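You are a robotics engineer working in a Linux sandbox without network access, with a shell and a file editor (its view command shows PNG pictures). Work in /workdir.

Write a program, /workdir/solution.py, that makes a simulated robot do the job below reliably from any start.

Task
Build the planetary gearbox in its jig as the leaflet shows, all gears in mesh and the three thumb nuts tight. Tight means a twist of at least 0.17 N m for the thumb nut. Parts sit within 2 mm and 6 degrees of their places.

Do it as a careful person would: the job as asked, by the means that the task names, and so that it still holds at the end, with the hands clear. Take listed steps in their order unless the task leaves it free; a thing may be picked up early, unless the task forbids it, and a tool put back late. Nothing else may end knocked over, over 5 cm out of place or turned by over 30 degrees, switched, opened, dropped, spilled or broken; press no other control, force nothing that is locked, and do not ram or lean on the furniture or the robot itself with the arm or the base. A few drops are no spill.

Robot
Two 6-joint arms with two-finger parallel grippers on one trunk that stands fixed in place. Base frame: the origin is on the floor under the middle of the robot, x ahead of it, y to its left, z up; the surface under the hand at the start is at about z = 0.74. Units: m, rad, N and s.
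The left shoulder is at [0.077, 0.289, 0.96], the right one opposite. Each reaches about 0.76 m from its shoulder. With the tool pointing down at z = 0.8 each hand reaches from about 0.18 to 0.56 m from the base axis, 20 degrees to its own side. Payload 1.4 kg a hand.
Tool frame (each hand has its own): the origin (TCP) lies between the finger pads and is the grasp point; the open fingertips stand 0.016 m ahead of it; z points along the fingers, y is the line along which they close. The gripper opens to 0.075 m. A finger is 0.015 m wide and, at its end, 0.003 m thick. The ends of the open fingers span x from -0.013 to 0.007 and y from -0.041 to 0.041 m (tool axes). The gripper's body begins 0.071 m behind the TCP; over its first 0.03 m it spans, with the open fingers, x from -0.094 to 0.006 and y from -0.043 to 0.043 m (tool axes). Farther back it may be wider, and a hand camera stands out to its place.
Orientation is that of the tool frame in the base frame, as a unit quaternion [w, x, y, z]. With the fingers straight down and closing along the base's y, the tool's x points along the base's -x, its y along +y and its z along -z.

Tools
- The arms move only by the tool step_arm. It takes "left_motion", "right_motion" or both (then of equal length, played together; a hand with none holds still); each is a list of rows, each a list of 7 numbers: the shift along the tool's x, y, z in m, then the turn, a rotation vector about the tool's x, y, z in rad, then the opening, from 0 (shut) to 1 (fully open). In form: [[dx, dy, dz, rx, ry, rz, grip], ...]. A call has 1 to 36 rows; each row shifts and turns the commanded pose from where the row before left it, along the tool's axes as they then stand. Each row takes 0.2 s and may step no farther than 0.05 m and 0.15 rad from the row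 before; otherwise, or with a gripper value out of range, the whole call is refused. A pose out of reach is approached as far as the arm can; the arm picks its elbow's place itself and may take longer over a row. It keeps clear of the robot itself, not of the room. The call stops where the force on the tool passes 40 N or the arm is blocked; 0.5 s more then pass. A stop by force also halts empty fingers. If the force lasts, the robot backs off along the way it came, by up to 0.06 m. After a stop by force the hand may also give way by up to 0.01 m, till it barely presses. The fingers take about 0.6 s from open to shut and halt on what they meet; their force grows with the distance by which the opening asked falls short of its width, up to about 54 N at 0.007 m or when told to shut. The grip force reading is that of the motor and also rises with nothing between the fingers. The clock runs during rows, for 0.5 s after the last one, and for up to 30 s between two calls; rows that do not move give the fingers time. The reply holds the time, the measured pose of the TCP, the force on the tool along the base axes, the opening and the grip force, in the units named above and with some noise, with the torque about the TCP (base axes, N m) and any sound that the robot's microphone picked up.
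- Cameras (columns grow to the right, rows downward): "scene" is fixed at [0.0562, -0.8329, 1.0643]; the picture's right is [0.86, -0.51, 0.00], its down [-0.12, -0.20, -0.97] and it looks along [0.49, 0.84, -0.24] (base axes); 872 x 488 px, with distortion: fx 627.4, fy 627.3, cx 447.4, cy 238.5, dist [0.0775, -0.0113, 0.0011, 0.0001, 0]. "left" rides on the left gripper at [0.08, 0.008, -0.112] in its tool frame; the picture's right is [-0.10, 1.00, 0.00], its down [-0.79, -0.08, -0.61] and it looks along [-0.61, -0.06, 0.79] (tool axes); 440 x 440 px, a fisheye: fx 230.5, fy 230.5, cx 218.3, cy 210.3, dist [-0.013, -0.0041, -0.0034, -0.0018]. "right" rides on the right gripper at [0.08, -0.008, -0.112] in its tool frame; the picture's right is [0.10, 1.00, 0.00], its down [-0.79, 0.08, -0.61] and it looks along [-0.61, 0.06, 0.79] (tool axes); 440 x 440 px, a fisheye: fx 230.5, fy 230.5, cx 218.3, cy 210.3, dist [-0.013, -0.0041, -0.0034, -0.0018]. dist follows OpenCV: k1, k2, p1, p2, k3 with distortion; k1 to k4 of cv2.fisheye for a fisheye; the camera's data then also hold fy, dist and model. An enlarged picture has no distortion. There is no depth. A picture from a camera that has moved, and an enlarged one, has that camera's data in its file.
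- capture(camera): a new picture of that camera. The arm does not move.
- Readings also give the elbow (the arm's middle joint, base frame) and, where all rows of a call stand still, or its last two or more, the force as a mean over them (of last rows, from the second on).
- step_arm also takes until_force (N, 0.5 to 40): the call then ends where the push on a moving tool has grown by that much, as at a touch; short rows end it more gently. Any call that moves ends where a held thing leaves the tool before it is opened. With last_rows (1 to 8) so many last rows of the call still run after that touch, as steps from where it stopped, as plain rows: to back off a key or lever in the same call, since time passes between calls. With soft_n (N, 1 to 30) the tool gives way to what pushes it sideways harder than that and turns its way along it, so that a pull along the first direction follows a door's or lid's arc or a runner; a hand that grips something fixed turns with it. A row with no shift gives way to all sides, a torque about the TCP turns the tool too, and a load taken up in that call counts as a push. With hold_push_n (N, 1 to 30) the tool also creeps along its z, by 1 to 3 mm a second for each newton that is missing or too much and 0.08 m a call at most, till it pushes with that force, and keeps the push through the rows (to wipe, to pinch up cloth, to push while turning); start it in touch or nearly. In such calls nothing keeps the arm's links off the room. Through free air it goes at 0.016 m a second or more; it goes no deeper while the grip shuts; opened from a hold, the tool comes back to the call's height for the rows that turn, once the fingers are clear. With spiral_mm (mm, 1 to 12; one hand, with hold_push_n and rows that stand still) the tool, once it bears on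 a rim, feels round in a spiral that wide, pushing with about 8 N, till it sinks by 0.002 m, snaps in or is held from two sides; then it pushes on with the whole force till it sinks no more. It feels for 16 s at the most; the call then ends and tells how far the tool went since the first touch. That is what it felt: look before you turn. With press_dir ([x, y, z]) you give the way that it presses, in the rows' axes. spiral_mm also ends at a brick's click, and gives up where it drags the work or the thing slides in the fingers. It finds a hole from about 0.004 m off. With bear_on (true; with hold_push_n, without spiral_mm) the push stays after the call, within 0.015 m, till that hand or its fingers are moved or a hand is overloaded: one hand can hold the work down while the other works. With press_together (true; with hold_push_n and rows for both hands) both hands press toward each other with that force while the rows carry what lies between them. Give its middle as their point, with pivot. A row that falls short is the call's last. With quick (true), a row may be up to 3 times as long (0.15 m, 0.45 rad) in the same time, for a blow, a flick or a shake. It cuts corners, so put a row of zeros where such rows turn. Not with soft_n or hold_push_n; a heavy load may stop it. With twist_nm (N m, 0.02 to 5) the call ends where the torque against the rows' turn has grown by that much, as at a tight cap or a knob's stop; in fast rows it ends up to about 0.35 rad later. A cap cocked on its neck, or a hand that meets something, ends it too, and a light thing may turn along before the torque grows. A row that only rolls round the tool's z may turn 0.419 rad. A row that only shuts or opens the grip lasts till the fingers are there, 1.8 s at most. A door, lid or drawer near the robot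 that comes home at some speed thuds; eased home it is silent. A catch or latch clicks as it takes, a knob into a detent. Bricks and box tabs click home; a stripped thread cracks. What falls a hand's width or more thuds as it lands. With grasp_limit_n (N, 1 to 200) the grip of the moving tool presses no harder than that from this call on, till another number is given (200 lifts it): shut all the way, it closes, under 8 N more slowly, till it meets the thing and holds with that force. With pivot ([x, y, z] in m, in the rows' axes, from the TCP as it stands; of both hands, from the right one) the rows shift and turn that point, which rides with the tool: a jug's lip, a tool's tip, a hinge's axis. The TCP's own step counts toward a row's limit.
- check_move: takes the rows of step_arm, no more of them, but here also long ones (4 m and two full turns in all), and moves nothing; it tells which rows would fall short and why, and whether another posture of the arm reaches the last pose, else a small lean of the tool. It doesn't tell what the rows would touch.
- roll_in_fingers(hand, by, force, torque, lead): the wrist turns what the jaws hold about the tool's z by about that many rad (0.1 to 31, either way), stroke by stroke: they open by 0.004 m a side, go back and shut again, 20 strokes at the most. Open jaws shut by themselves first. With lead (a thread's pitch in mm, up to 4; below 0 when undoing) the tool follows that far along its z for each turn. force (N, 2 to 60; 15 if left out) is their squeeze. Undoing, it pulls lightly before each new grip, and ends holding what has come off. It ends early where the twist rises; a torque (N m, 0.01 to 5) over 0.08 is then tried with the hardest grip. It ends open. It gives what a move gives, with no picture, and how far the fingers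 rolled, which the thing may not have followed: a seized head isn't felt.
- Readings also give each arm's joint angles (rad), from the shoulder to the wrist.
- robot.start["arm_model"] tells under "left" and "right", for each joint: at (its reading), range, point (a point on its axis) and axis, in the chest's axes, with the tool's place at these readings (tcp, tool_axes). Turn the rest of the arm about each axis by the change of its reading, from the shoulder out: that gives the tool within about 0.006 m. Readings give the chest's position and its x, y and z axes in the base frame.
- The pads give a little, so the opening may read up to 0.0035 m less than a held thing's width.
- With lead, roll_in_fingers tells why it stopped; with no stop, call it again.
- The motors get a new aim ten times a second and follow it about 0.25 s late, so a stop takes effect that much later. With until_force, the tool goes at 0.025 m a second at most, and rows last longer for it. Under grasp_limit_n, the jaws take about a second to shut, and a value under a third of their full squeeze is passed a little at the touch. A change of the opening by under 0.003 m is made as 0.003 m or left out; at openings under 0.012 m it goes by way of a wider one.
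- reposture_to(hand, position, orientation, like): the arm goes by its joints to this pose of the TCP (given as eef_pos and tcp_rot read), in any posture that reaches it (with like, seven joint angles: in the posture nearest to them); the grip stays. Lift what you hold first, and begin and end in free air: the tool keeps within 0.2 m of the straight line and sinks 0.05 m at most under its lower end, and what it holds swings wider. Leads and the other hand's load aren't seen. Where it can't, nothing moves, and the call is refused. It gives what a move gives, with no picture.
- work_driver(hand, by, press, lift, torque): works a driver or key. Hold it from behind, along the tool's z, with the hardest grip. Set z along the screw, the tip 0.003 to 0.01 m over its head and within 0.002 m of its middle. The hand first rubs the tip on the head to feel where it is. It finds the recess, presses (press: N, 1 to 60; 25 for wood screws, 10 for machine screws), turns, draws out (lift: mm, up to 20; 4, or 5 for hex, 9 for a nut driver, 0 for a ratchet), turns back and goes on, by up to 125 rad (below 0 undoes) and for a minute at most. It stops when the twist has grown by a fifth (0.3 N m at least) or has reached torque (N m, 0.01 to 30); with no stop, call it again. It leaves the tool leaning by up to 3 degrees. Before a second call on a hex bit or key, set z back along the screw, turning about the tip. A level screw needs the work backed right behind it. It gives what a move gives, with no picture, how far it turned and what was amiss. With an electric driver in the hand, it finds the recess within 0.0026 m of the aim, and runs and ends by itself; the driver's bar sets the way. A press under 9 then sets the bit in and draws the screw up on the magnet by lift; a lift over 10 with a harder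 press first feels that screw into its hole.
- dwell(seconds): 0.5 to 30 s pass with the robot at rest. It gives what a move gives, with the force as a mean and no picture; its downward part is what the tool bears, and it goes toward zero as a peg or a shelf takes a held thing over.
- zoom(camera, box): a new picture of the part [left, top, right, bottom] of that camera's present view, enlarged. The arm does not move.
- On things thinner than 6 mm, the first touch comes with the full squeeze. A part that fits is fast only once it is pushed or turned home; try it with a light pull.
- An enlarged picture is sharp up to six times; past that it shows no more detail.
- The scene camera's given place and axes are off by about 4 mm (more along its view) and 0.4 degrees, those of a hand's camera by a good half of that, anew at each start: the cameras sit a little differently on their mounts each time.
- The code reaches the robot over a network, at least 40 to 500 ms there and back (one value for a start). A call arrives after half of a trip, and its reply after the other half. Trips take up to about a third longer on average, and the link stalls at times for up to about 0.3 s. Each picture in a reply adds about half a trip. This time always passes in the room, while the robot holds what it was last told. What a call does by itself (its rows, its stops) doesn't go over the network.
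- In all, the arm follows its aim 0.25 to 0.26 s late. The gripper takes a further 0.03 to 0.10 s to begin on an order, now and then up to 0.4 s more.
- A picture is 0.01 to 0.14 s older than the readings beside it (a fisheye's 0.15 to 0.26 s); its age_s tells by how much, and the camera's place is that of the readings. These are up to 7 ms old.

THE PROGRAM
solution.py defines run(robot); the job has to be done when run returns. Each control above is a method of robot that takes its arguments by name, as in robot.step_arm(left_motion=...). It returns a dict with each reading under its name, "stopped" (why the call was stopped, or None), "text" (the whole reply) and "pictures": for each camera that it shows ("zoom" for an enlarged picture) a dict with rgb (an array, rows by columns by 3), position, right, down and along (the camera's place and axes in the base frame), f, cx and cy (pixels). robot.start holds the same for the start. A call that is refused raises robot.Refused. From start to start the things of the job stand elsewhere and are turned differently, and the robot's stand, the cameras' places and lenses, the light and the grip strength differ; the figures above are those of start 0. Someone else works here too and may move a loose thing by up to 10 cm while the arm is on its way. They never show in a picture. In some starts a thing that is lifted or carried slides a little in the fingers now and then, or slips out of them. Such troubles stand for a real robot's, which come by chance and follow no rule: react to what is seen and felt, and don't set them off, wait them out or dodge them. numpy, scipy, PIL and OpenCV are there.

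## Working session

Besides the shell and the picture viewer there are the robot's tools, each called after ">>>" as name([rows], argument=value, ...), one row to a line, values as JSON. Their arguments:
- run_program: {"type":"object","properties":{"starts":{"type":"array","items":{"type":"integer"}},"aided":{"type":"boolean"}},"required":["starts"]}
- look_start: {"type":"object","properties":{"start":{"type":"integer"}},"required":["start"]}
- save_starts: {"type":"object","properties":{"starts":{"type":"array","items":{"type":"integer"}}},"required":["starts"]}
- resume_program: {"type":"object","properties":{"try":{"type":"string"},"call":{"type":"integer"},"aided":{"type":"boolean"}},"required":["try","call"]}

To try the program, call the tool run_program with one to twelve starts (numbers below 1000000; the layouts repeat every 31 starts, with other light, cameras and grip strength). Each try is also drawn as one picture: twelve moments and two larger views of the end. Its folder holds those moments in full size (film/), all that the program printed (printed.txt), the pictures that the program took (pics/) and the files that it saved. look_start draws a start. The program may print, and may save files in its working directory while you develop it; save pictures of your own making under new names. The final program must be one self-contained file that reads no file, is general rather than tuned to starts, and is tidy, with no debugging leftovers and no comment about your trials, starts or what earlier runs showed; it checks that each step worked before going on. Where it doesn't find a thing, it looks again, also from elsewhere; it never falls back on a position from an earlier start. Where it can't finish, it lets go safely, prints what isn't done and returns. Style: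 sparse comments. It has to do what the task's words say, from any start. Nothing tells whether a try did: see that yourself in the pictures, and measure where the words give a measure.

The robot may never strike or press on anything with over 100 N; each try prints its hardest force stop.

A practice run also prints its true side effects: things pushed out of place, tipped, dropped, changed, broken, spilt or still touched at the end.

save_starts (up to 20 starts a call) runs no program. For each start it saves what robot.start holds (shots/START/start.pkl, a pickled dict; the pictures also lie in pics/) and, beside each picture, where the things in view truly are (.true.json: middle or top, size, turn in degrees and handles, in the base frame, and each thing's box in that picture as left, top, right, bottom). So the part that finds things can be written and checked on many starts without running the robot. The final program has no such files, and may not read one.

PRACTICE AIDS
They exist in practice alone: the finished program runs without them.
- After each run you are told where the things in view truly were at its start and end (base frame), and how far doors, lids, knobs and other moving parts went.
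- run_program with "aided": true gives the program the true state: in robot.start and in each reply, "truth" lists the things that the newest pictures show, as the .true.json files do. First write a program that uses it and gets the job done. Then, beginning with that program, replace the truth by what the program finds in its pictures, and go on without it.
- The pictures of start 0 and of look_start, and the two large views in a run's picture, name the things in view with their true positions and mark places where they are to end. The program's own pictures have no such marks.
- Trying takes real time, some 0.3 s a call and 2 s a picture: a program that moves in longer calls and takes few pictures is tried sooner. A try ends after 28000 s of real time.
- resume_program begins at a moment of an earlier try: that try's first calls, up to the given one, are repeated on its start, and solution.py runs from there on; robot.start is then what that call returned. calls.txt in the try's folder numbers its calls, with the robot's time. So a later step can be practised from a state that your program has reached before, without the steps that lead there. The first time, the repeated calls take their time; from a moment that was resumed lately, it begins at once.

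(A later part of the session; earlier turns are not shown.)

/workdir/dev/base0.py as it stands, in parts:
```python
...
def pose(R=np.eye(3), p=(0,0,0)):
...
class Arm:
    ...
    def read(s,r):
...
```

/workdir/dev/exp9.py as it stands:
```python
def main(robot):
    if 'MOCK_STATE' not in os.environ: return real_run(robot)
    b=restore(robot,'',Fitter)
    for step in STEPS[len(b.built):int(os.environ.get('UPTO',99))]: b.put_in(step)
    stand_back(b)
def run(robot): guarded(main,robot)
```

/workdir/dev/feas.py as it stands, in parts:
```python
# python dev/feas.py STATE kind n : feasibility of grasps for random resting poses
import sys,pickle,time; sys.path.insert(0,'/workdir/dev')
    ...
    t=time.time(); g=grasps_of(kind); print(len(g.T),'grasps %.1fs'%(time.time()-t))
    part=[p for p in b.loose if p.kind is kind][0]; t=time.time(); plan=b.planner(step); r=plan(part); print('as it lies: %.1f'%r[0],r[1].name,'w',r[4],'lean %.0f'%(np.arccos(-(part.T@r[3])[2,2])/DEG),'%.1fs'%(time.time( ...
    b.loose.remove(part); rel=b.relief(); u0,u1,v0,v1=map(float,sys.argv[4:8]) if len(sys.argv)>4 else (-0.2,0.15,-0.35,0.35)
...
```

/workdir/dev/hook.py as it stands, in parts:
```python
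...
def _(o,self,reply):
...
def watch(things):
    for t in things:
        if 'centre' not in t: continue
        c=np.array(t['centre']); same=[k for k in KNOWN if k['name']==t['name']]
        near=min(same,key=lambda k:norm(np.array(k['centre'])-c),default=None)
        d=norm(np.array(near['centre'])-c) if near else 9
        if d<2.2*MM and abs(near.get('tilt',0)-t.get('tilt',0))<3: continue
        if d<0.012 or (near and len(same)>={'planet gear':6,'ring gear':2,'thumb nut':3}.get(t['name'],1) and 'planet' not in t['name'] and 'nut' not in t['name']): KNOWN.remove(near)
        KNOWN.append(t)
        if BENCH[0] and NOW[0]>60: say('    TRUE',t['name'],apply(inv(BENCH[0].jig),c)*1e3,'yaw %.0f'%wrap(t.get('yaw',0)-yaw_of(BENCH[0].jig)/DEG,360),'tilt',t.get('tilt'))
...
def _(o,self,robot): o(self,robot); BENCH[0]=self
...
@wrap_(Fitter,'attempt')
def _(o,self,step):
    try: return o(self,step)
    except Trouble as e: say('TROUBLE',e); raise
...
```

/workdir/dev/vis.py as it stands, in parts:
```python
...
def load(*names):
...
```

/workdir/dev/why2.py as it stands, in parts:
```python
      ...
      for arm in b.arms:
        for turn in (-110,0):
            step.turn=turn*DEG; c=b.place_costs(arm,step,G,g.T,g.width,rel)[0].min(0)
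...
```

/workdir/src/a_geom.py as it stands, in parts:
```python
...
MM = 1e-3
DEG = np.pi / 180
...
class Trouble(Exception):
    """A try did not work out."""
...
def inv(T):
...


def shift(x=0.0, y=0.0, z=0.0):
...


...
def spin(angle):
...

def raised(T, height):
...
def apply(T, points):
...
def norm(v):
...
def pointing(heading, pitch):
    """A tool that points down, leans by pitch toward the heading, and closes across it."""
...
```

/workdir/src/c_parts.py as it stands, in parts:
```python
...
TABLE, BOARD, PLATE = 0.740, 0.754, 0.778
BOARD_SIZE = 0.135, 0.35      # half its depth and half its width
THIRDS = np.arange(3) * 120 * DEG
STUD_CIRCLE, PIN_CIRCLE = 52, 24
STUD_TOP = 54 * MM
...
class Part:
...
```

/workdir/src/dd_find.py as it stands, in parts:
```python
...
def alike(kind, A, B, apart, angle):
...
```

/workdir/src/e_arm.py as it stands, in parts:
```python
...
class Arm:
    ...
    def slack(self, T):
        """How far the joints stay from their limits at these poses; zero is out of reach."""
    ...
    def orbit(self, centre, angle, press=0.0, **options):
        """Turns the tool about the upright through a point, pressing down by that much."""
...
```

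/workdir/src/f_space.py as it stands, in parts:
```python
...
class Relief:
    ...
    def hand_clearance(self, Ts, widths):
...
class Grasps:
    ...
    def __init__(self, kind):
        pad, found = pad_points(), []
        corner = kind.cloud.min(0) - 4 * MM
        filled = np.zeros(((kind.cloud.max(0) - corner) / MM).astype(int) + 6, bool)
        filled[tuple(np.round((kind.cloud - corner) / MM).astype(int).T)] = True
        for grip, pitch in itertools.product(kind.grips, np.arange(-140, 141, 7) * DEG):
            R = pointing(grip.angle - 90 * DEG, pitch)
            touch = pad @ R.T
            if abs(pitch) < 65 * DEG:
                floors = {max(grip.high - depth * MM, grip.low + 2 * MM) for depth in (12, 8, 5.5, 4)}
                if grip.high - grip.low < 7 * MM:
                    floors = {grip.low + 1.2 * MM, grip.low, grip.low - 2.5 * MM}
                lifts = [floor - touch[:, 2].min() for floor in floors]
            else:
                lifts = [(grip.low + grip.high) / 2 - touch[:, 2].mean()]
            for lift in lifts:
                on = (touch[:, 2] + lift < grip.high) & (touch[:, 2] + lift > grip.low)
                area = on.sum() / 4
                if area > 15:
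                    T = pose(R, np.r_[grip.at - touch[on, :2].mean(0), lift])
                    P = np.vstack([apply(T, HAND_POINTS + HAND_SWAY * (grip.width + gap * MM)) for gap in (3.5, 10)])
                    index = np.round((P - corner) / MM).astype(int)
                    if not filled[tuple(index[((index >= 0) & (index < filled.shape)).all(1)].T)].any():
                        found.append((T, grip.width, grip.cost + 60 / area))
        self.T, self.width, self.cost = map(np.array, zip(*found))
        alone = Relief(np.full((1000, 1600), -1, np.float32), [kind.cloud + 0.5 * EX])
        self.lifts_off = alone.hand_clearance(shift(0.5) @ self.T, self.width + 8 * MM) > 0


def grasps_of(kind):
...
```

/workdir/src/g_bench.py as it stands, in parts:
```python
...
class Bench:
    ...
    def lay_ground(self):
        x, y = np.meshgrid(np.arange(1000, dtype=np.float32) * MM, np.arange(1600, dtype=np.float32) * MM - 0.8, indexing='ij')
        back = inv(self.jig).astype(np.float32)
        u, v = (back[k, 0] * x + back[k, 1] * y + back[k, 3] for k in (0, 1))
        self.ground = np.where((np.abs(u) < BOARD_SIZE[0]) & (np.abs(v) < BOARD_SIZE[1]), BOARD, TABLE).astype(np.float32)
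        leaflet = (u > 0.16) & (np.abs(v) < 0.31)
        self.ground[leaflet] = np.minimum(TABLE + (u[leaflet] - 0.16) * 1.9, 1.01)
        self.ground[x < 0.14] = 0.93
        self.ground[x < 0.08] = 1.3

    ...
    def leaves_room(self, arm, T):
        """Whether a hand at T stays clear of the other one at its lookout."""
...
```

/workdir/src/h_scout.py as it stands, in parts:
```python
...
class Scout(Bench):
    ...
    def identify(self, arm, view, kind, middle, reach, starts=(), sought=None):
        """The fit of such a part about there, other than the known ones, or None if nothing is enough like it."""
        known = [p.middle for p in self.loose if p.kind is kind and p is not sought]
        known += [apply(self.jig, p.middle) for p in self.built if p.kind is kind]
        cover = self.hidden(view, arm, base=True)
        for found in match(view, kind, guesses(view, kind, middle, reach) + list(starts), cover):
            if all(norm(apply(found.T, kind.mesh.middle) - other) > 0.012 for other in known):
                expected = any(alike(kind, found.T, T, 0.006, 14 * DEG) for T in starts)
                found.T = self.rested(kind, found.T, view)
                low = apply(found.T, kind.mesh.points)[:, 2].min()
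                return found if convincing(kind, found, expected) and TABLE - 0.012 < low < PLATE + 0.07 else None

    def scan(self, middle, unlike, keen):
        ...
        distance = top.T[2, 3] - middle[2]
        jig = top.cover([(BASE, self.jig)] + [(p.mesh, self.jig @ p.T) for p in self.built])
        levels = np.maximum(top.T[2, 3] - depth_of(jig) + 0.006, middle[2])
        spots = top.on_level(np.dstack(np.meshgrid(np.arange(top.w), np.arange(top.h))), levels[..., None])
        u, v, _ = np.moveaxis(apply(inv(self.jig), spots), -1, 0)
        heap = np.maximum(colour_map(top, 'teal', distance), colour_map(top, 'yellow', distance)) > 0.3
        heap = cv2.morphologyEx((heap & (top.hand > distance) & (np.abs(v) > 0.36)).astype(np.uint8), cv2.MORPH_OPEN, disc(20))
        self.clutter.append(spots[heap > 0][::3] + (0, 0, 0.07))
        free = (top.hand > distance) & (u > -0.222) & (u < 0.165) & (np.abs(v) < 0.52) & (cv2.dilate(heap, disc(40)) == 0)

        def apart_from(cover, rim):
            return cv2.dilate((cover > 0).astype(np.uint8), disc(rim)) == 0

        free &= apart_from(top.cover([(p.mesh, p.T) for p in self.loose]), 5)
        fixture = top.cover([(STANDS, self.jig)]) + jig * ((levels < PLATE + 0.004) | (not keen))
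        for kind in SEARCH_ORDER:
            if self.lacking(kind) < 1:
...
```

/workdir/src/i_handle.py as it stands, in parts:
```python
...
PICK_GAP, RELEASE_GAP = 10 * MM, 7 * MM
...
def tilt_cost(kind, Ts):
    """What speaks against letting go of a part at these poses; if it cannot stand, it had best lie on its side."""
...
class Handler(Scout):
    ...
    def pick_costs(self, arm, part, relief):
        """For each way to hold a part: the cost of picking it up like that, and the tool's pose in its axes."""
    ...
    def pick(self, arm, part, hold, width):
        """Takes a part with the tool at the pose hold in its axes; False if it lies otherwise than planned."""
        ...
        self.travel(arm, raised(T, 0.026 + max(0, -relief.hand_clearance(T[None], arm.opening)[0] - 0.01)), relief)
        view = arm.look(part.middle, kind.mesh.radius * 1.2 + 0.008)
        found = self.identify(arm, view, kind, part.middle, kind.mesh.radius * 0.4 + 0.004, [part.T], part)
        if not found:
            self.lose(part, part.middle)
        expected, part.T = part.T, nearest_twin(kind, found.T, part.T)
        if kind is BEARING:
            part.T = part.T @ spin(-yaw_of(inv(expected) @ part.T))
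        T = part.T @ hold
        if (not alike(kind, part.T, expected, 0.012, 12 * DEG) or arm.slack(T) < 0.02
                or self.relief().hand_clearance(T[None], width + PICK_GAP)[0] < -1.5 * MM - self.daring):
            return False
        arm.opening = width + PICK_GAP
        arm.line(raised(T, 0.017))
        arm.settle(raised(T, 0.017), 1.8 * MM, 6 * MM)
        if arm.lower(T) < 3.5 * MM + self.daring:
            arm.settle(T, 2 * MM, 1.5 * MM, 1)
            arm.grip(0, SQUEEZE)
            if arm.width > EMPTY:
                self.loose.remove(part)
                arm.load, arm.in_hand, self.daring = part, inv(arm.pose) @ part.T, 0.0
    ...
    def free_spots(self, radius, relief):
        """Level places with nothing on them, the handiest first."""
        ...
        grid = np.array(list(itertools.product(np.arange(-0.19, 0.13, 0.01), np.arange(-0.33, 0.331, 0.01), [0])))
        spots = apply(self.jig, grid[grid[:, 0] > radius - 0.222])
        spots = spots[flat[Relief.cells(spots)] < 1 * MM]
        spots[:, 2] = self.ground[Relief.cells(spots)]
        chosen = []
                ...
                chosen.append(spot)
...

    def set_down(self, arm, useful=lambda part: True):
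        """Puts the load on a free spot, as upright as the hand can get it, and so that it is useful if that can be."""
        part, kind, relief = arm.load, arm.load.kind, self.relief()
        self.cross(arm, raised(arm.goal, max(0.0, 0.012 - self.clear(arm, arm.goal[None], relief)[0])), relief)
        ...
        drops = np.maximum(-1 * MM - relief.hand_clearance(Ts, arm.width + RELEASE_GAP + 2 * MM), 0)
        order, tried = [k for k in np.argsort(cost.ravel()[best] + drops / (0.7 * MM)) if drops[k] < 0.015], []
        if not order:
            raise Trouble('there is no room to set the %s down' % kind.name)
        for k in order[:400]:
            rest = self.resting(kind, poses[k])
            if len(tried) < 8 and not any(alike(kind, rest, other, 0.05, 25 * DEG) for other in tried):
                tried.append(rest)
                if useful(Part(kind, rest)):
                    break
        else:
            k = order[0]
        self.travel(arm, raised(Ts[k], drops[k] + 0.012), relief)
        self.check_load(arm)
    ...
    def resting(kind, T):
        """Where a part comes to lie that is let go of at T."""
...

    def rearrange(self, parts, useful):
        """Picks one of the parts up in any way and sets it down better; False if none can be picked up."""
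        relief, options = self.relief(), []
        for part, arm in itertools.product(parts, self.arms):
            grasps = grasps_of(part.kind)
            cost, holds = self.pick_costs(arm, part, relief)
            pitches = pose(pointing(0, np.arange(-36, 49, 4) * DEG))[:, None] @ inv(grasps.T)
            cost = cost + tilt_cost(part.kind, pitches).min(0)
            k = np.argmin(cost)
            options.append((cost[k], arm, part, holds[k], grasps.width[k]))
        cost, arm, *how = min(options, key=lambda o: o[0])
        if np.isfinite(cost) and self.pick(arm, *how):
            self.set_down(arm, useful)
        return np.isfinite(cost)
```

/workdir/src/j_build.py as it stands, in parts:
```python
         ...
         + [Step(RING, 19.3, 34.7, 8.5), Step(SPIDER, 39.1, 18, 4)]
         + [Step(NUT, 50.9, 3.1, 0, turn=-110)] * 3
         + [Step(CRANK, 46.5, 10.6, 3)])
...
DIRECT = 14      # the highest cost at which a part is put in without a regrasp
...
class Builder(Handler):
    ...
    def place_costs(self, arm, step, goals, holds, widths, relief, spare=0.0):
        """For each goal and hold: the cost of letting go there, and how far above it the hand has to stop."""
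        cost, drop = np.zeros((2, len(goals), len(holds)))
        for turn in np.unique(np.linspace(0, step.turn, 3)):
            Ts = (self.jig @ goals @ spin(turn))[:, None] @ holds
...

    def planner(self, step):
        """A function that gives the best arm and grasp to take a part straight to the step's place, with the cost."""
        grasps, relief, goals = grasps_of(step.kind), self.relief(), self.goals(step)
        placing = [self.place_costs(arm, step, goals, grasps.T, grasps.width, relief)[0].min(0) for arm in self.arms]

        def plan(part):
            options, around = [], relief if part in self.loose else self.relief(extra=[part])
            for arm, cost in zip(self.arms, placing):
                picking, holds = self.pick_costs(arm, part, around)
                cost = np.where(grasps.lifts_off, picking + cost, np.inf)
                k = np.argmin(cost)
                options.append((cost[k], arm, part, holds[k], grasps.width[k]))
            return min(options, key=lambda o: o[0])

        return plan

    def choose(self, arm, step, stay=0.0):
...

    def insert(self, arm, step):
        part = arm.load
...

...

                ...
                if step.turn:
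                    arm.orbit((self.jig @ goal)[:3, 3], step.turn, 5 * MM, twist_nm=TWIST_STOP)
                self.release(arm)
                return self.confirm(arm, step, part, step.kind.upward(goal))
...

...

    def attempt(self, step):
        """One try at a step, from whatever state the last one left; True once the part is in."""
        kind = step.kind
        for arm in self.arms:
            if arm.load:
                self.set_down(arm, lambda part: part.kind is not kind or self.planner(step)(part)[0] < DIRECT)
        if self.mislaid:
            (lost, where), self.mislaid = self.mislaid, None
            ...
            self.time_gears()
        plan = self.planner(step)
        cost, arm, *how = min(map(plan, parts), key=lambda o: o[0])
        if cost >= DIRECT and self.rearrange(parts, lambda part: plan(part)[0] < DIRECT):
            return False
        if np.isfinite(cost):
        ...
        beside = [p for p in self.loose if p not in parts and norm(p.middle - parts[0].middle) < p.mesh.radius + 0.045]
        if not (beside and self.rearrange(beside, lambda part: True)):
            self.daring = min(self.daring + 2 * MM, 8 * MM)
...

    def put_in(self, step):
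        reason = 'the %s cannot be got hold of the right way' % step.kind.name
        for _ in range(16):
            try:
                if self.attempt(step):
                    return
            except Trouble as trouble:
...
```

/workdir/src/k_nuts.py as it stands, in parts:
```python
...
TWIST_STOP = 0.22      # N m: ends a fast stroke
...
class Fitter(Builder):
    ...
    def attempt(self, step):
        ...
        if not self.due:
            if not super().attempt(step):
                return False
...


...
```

```bash
cd /workdir; export OMP_NUM_THREADS=1; cat > dev/ed.py <<'EOF'
def ed(path,*pairs):
    path='/workdir/'+path; s=open(path).read()
    for a,b in zip(pairs[::2],pairs[1::2]):
        assert s.count(a)==1,(path,s.count(a),a[:70])
        s=s.replace(a,b)
    open(path,'w').write(s)
EOF
cd dev; python - <<'EOF'
from ed import ed
ed('src/f_space.py','''        for grip, pitch in itertools.product(kind.grips, np.arange(-140, 141, 7) * DEG):
            R = pointing(grip.angle - 90 * DEG, pitch)
            touch = pad @ R.T
            if abs(pitch) < 65 * DEG:
                floors = {max(grip.high - depth * MM, grip.low + 2 * MM) for depth in (12, 8, 5.5, 4)}
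                if grip.high - grip.low < 7 * MM:
                    floors = {grip.low + 1.2 * MM, grip.low, grip.low - 2.5 * MM}
                lifts = [floor - touch[:, 2].min() for floor in floors]
            else:
''','''        farthest = 91 if kind.flips else 175
        for grip, pitch in itertools.product(kind.grips, np.arange(-farthest, farthest + 1, 7) * DEG):
            R, tall = pointing(grip.angle - 90 * DEG, pitch), grip.high - grip.low
            touch = pad @ R.T
            depths = {min(depth * MM, tall - 2 * MM) for depth in (12, 8, 5.5, 4)}
            depths = depths if tall > 7 * MM else {tall - 1.2 * MM, tall, tall + 2.5 * MM}
            if abs(pitch) < 65 * DEG:
                lifts = [grip.high - depth - touch[:, 2].min() for depth in depths]
            elif abs(pitch) > 115 * DEG:
                lifts = [grip.low + depth - touch[:, 2].max() for depth in depths]
            else:
''')
ed('src/c_parts.py',"BOARD_SIZE = 0.135, 0.35      # half its depth and half its width\n","BOARD_SIZE = 0.135, 0.35      # half its depth and half its width\nTABLE_EDGE = -0.222           # from the jig's middle\n")
ed('src/g_bench.py',"        self.ground[x < 0.14] = 0.93\n","        self.ground[u < TABLE_EDGE - 0.01] = TABLE - 0.05\n        self.ground[x < 0.14] = 0.93\n")
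ed('src/h_scout.py',"(u > -0.222)","(u > TABLE_EDGE)","alike(kind, found.T, T, 0.006, 14 * DEG)","alike(kind, found.T, T, 0.01, 14 * DEG)")
ed('src/i_handle.py',"radius - 0.222]","radius + TABLE_EDGE]",
'''        T = part.T @ hold
        if (not alike(kind, part.T, expected, 0.012, 12 * DEG) or arm.slack(T) < 0.02
                or self.relief().hand_clearance(T[None], width + PICK_GAP)[0] < -1.5 * MM - self.daring):
            return False
''','''        T, sunk = part.T @ hold, max(0.0, expected[2, 3] - part.T[2, 3])
        room = self.relief().hand_clearance(np.array([T, raised(T, sunk)]), width + PICK_GAP).max()
        if not alike(kind, part.T, expected, 0.012, 12 * DEG) or arm.slack(T) < 0.02 or room < -1.5 * MM - self.daring:
            return False
''',
'''    def set_down(self, arm, useful=lambda part: True):
        """Puts the load on a free spot, as upright as the hand can get it, and so that it is useful if that can be."""
''','''    def set_down(self, arm, bother=lambda part: 0):
        """Puts the load on a free spot, as upright as the hand can get it, and so that it is the least bother later."""
''',
'''        order, tried = [k for k in np.argsort(cost.ravel()[best] + drops / (0.7 * MM)) if drops[k] < 0.015], []
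        if not order:
            raise Trouble('there is no room to set the %s down' % kind.name)
        for k in order[:400]:
            rest = self.resting(kind, poses[k])
            if len(tried) < 8 and not any(alike(kind, rest, other, 0.05, 25 * DEG) for other in tried):
                tried.append(rest)
                if useful(Part(kind, rest)):
                    break
        else:
            k = order[0]
''','''        cost, tried = cost.ravel()[best] + drops / (0.7 * MM), []
        for k in [k for k in np.argsort(cost) if drops[k] < 0.015][:1000]:
            rest = self.resting(kind, poses[k])
            if not any(alike(kind, rest, other, 0.07, 30 * DEG) for *_, other in tried):
                later = bother(Part(kind, rest))
                tried.append((later + 0.5 * cost[k], k, rest))
                if not later or len(tried) == 14:
                    break
        if not tried:
            raise Trouble('there is no room to set the %s down' % kind.name)
        k = min(tried, key=lambda t: t[0])[1]
''',
'''    def rearrange(self, parts, useful):
        """Picks one of the parts up in any way and sets it down better; False if none can be picked up."""
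        relief, options = self.relief(), []
        for part, arm in itertools.product(parts, self.arms):
            grasps = grasps_of(part.kind)
            cost, holds = self.pick_costs(arm, part, relief)
            pitches = pose(pointing(0, np.arange(-36, 49, 4) * DEG))[:, None] @ inv(grasps.T)
            cost = cost + tilt_cost(part.kind, pitches).min(0)
            k = np.argmin(cost)
            options.append((cost[k], arm, part, holds[k], grasps.width[k]))
        cost, arm, *how = min(options, key=lambda o: o[0])
        if np.isfinite(cost) and self.pick(arm, *how):
            self.set_down(arm, useful)
        return np.isfinite(cost)
''','''    def best_grasp(self, part, onward):
        """The cost, arm, part, hold and width of the best way to pick a part up, given each arm's costs of going on."""
        relief, options = self.relief(extra=[part]), []
        for arm, later in zip(self.arms, onward):
            cost, holds = self.pick_costs(arm, part, relief)
            k = np.argmin(cost + later)
            options.append((cost[k] + later[k], arm, part, holds[k], grasps_of(part.kind).width[k]))
        return min(options, key=lambda o: o[0])

    def righting(self, part):
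        """The best way to pick a part up in order to set it down upright."""
        turned_to = pose(pointing(0, np.arange(-36, 49, 4) * DEG))[:, None] @ inv(grasps_of(part.kind).T)
        return self.best_grasp(part, [tilt_cost(part.kind, turned_to).min(0)] * 2)

    def rearrange(self, parts, *bother):
        """Picks one of the parts up in any way and sets it down better; False if none can be picked up."""
        cost, arm, *how = min(map(self.righting, parts), key=lambda o: o[0])
        if np.isfinite(cost) and self.pick(arm, *how):
            self.set_down(arm, *bother)
        return np.isfinite(cost)
''')
ed('src/j_build.py','''    def planner(self, step):
        """A function that gives the best arm and grasp to take a part straight to the step's place, with the cost."""
        grasps, relief, goals = grasps_of(step.kind), self.relief(), self.goals(step)
        placing = [self.place_costs(arm, step, goals, grasps.T, grasps.width, relief)[0].min(0) for arm in self.arms]

        def plan(part):
            options, around = [], relief if part in self.loose else self.relief(extra=[part])
            for arm, cost in zip(self.arms, placing):
                picking, holds = self.pick_costs(arm, part, around)
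                cost = np.where(grasps.lifts_off, picking + cost, np.inf)
                k = np.argmin(cost)
                options.append((cost[k], arm, part, holds[k], grasps.width[k]))
            return min(options, key=lambda o: o[0])

        return plan
''','''    def placing(self, step):
        """For each arm and each way to hold the step's part: the cost of putting it in like that."""
        grasps, relief, goals = grasps_of(step.kind), self.relief(), self.goals(step)
        costs = np.full((2, len(grasps.T)), np.inf)
        for arm, cost in zip(self.arms, costs):
            holds, widths = grasps.T[grasps.lifts_off], grasps.width[grasps.lifts_off]
            cost[grasps.lifts_off] = self.place_costs(arm, step, goals, holds, widths, relief)[0].min(0)
        return costs
''',
'''        for turn in np.unique(np.linspace(0, step.turn, 3)):''','''        for turn in {0, step.turn}:''',
"turn=-110)","turn=-30)",
'''                    arm.orbit((self.jig @ goal)[:3, 3], step.turn, 5 * MM, twist_nm=TWIST_STOP)
''','''                    self.start_thread(arm, (self.jig @ goal)[:3, 3], step.turn)
''',
'''    def insert(self, arm, step):''','''    def start_thread(self, arm, axis, least):
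        """Turns the load onto its stud as far as the arm can go."""
        turns = np.linspace(least, -130 * DEG, 11)
        Ts = shift(*axis) @ spin(turns) @ shift(*-axis) @ arm.goal
        ok = (arm.slack(Ts) > 0.1) & (self.relief().hand_clearance(Ts, arm.width + 2 * RELEASE_GAP) > 1 * MM)
        ok &= [self.leaves_room(arm, T) for T in Ts]
        arm.orbit(axis, turns[np.cumprod(ok[1:]).sum()], 5 * MM, twist_nm=TWIST_STOP)

    def insert(self, arm, step):''',
'''    def attempt(self, step):
        """One try at a step, from whatever state the last one left; True once the part is in."""
        kind = step.kind
        for arm in self.arms:
            if arm.load:
                self.set_down(arm, lambda part: part.kind is not kind or self.planner(step)(part)[0] < DIRECT)
''','''    def attempt(self, step, limit):
        """One try at a step, from whatever state the last one left; True once the part is in."""
        kind, placing = step.kind, self.placing(step)

        def bother(part):
            if part.kind is not kind or self.best_grasp(part, placing)[0] < limit:
                return 0
            return limit + min(self.righting(part)[0], 50)

        for arm in self.arms:
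            if arm.load:
                self.set_down(arm, bother)
''',
'''        plan = self.planner(step)
        cost, arm, *how = min(map(plan, parts), key=lambda o: o[0])
        if cost >= DIRECT and self.rearrange(parts, lambda part: plan(part)[0] < DIRECT):
''','''        placing = self.placing(step)
        cost, arm, *how = min((self.best_grasp(part, placing) for part in parts), key=lambda o: o[0])
        if cost >= limit and self.rearrange(parts, bother):
''',
"self.rearrange(beside, lambda part: True)","self.rearrange(beside)",
'''        for _ in range(16):
            try:
                if self.attempt(step):
''','''        for tries in range(20):
            try:
                if self.attempt(step, DIRECT + tries):
''')
ed('src/k_nuts.py',"def attempt(self, step):","def attempt(self, step, limit):","super().attempt(step)","super().attempt(step, limit)")
ed('dev/hook.py',"""def _(o,self,step):
    try: return o(self,step)""","""def _(o,self,step,*a):
    try: return o(self,step,*a)""",
"if d<2.2*MM and abs(near.get('tilt',0)-t.get('tilt',0))<3: continue","if d<2.2*MM and abs(near.get('tilt',0)-t.get('tilt',0))<3: continue\n        if BENCH[0] and any(a.load and norm(apply(a.pose@a.in_hand,a.load.mesh.middle)-c)<0.014 for a in BENCH[0].arms): continue")
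ed('dev/feas.py',"plan=b.planner(step); r=plan(part)","placing=b.placing(step); plan=lambda p:b.best_grasp(p,placing); r=plan(part)")
ed('dev/why2.py',"(-110,0)","(-30,)")
EOF
cd ..; dev/build.sh dev/hook.py dev/exp9.py; python dev/why2.py 021_start5/state_3.pkl 021_start24/state_3.pkl 021_start6/state_3.pkl | grep -E "52|start"; for s in 5 6 23; do python dev/feas.py 021_start$s/state_3.pkl "thumb nut" 20 -0.2 -0.08 -0.4 0.3; done
```

```text
021_start5/state_3.pkl [0.58 0.03]
   [52.  0.] left -30 49:3.0 56:3.4 63:4.1
   [52.  0.] right -30 56:3.7 63:4.2 70:5.6
021_start24/state_3.pkl [ 0.535 -0.027]
   [52.  0.] left -30 42:2.8 49:2.8 56:3.4 63:4.1
   [52.  0.] right -30 35:2.4 42:2.2 49:2.7 56:3.3 63:4.1 70:5.3
021_start6/state_3.pkl [ 0.583 -0.128]
   [52.  0.] left -30 63:6.3
   [52.  0.] right -30 35:3.7 42:2.3 49:2.7 56:3.3 63:4.1 70:5.5
125 grasps 0.0s
as it lies: inf left w 0.0242 lean 175 0.1s
tilt 0 D D D D D D D D D D D D D D D D D D D D
tilt 90 r r D r r D D r D r X(-149,65) D r r r r r D r r
tilt 180 r r r r r r r r r r r r r r r r r r r r
125 grasps 0.0s
as it lies: 12.4 right w 0.0242 lean 53 0.1s
tilt 0 D D D D D D D D D D D D D D D D D D D D
tilt 90 D D D r D r r r X(-149,65) X(-156,-86) r r r D D r r D r D
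tilt 180 r r r r r r r r r r r r r r r r r r r r
125 grasps 0.0s
as it lies: inf left w 0.0242 lean 5 0.1s
tilt 0 D D D D D D D D D D D D D D D D D D D D
tilt 90 r D D r D r r r r D r r r r D X(-84,-119) r r D r
tilt 180 r r r r r r r r r r r r r r r r r r r r
```

```bash
cd /workdir; ls; ls dev; wc -l src/*.py; ls runs | tail -30
```

```text
dev
mock
pics
runs
shots
solution.py
src
src_016
src_019
start0
a.png
a2.png
a3.png
b.png
base0.py
build.sh
cal0.pkl
calib.py
data.py
ed.py
exp1.py
exp10.py
exp2.py
exp3.py
exp4.py
exp5.py
exp6.py
exp7.py
exp8.py
exp9.py
feas.py
hook.py
jigposes.pkl
lint.py
mock.py
models.py
mont.py
multi.py
o1.txt
o2.txt
poses_2.pkl
poses_3.pkl
show.py
t1.py
t10.py
t11.py
t12.py
t13.py
t14.py
t15.py
t16.py
t17.py
t18.py
t19.py
t2.py
t20.py
t21.py
t22.py
t23.py
t24.py
t25.py
t26.py
t27.py
t28.py
t29.py
t3.py
t30.py
t31.py
t32.py
t33.py
t34.py
t35.py
t36.py
t37.py
t38.py
t39.py
t4.py
t40.py
t41.py
t5.py
t6.py
t7.py
t8.py
t9.py
tf.sh
tn.sh
tr.sh
truth.py
vis.py
why.py
why2.py
   113 src/a_geom.py
    96 src/b_mesh.py
   163 src/c_parts.py
   230 src/d_view.py
   128 src/dd_find.py
   240 src/e_arm.py
   104 src/f_space.py
   192 src/g_bench.py
   110 src/h_scout.py
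   192 src/i_handle.py
   311 src/j_build.py
   149 src/k_nuts.py
  2028 total
016_start2
016_start23
016_start24
016_start25
016_start26
016_start5
016_start8
016_start9
020_start0
020_start1
020_start11
020_start12
020_start13
020_start14
020_start16
020_start18
020_start21
020_start4
020_start6
020_start7
021_start0
021_start11
021_start12
021_start21
021_start23
021_start24
021_start3
021_start5
021_start6
021_start8
```

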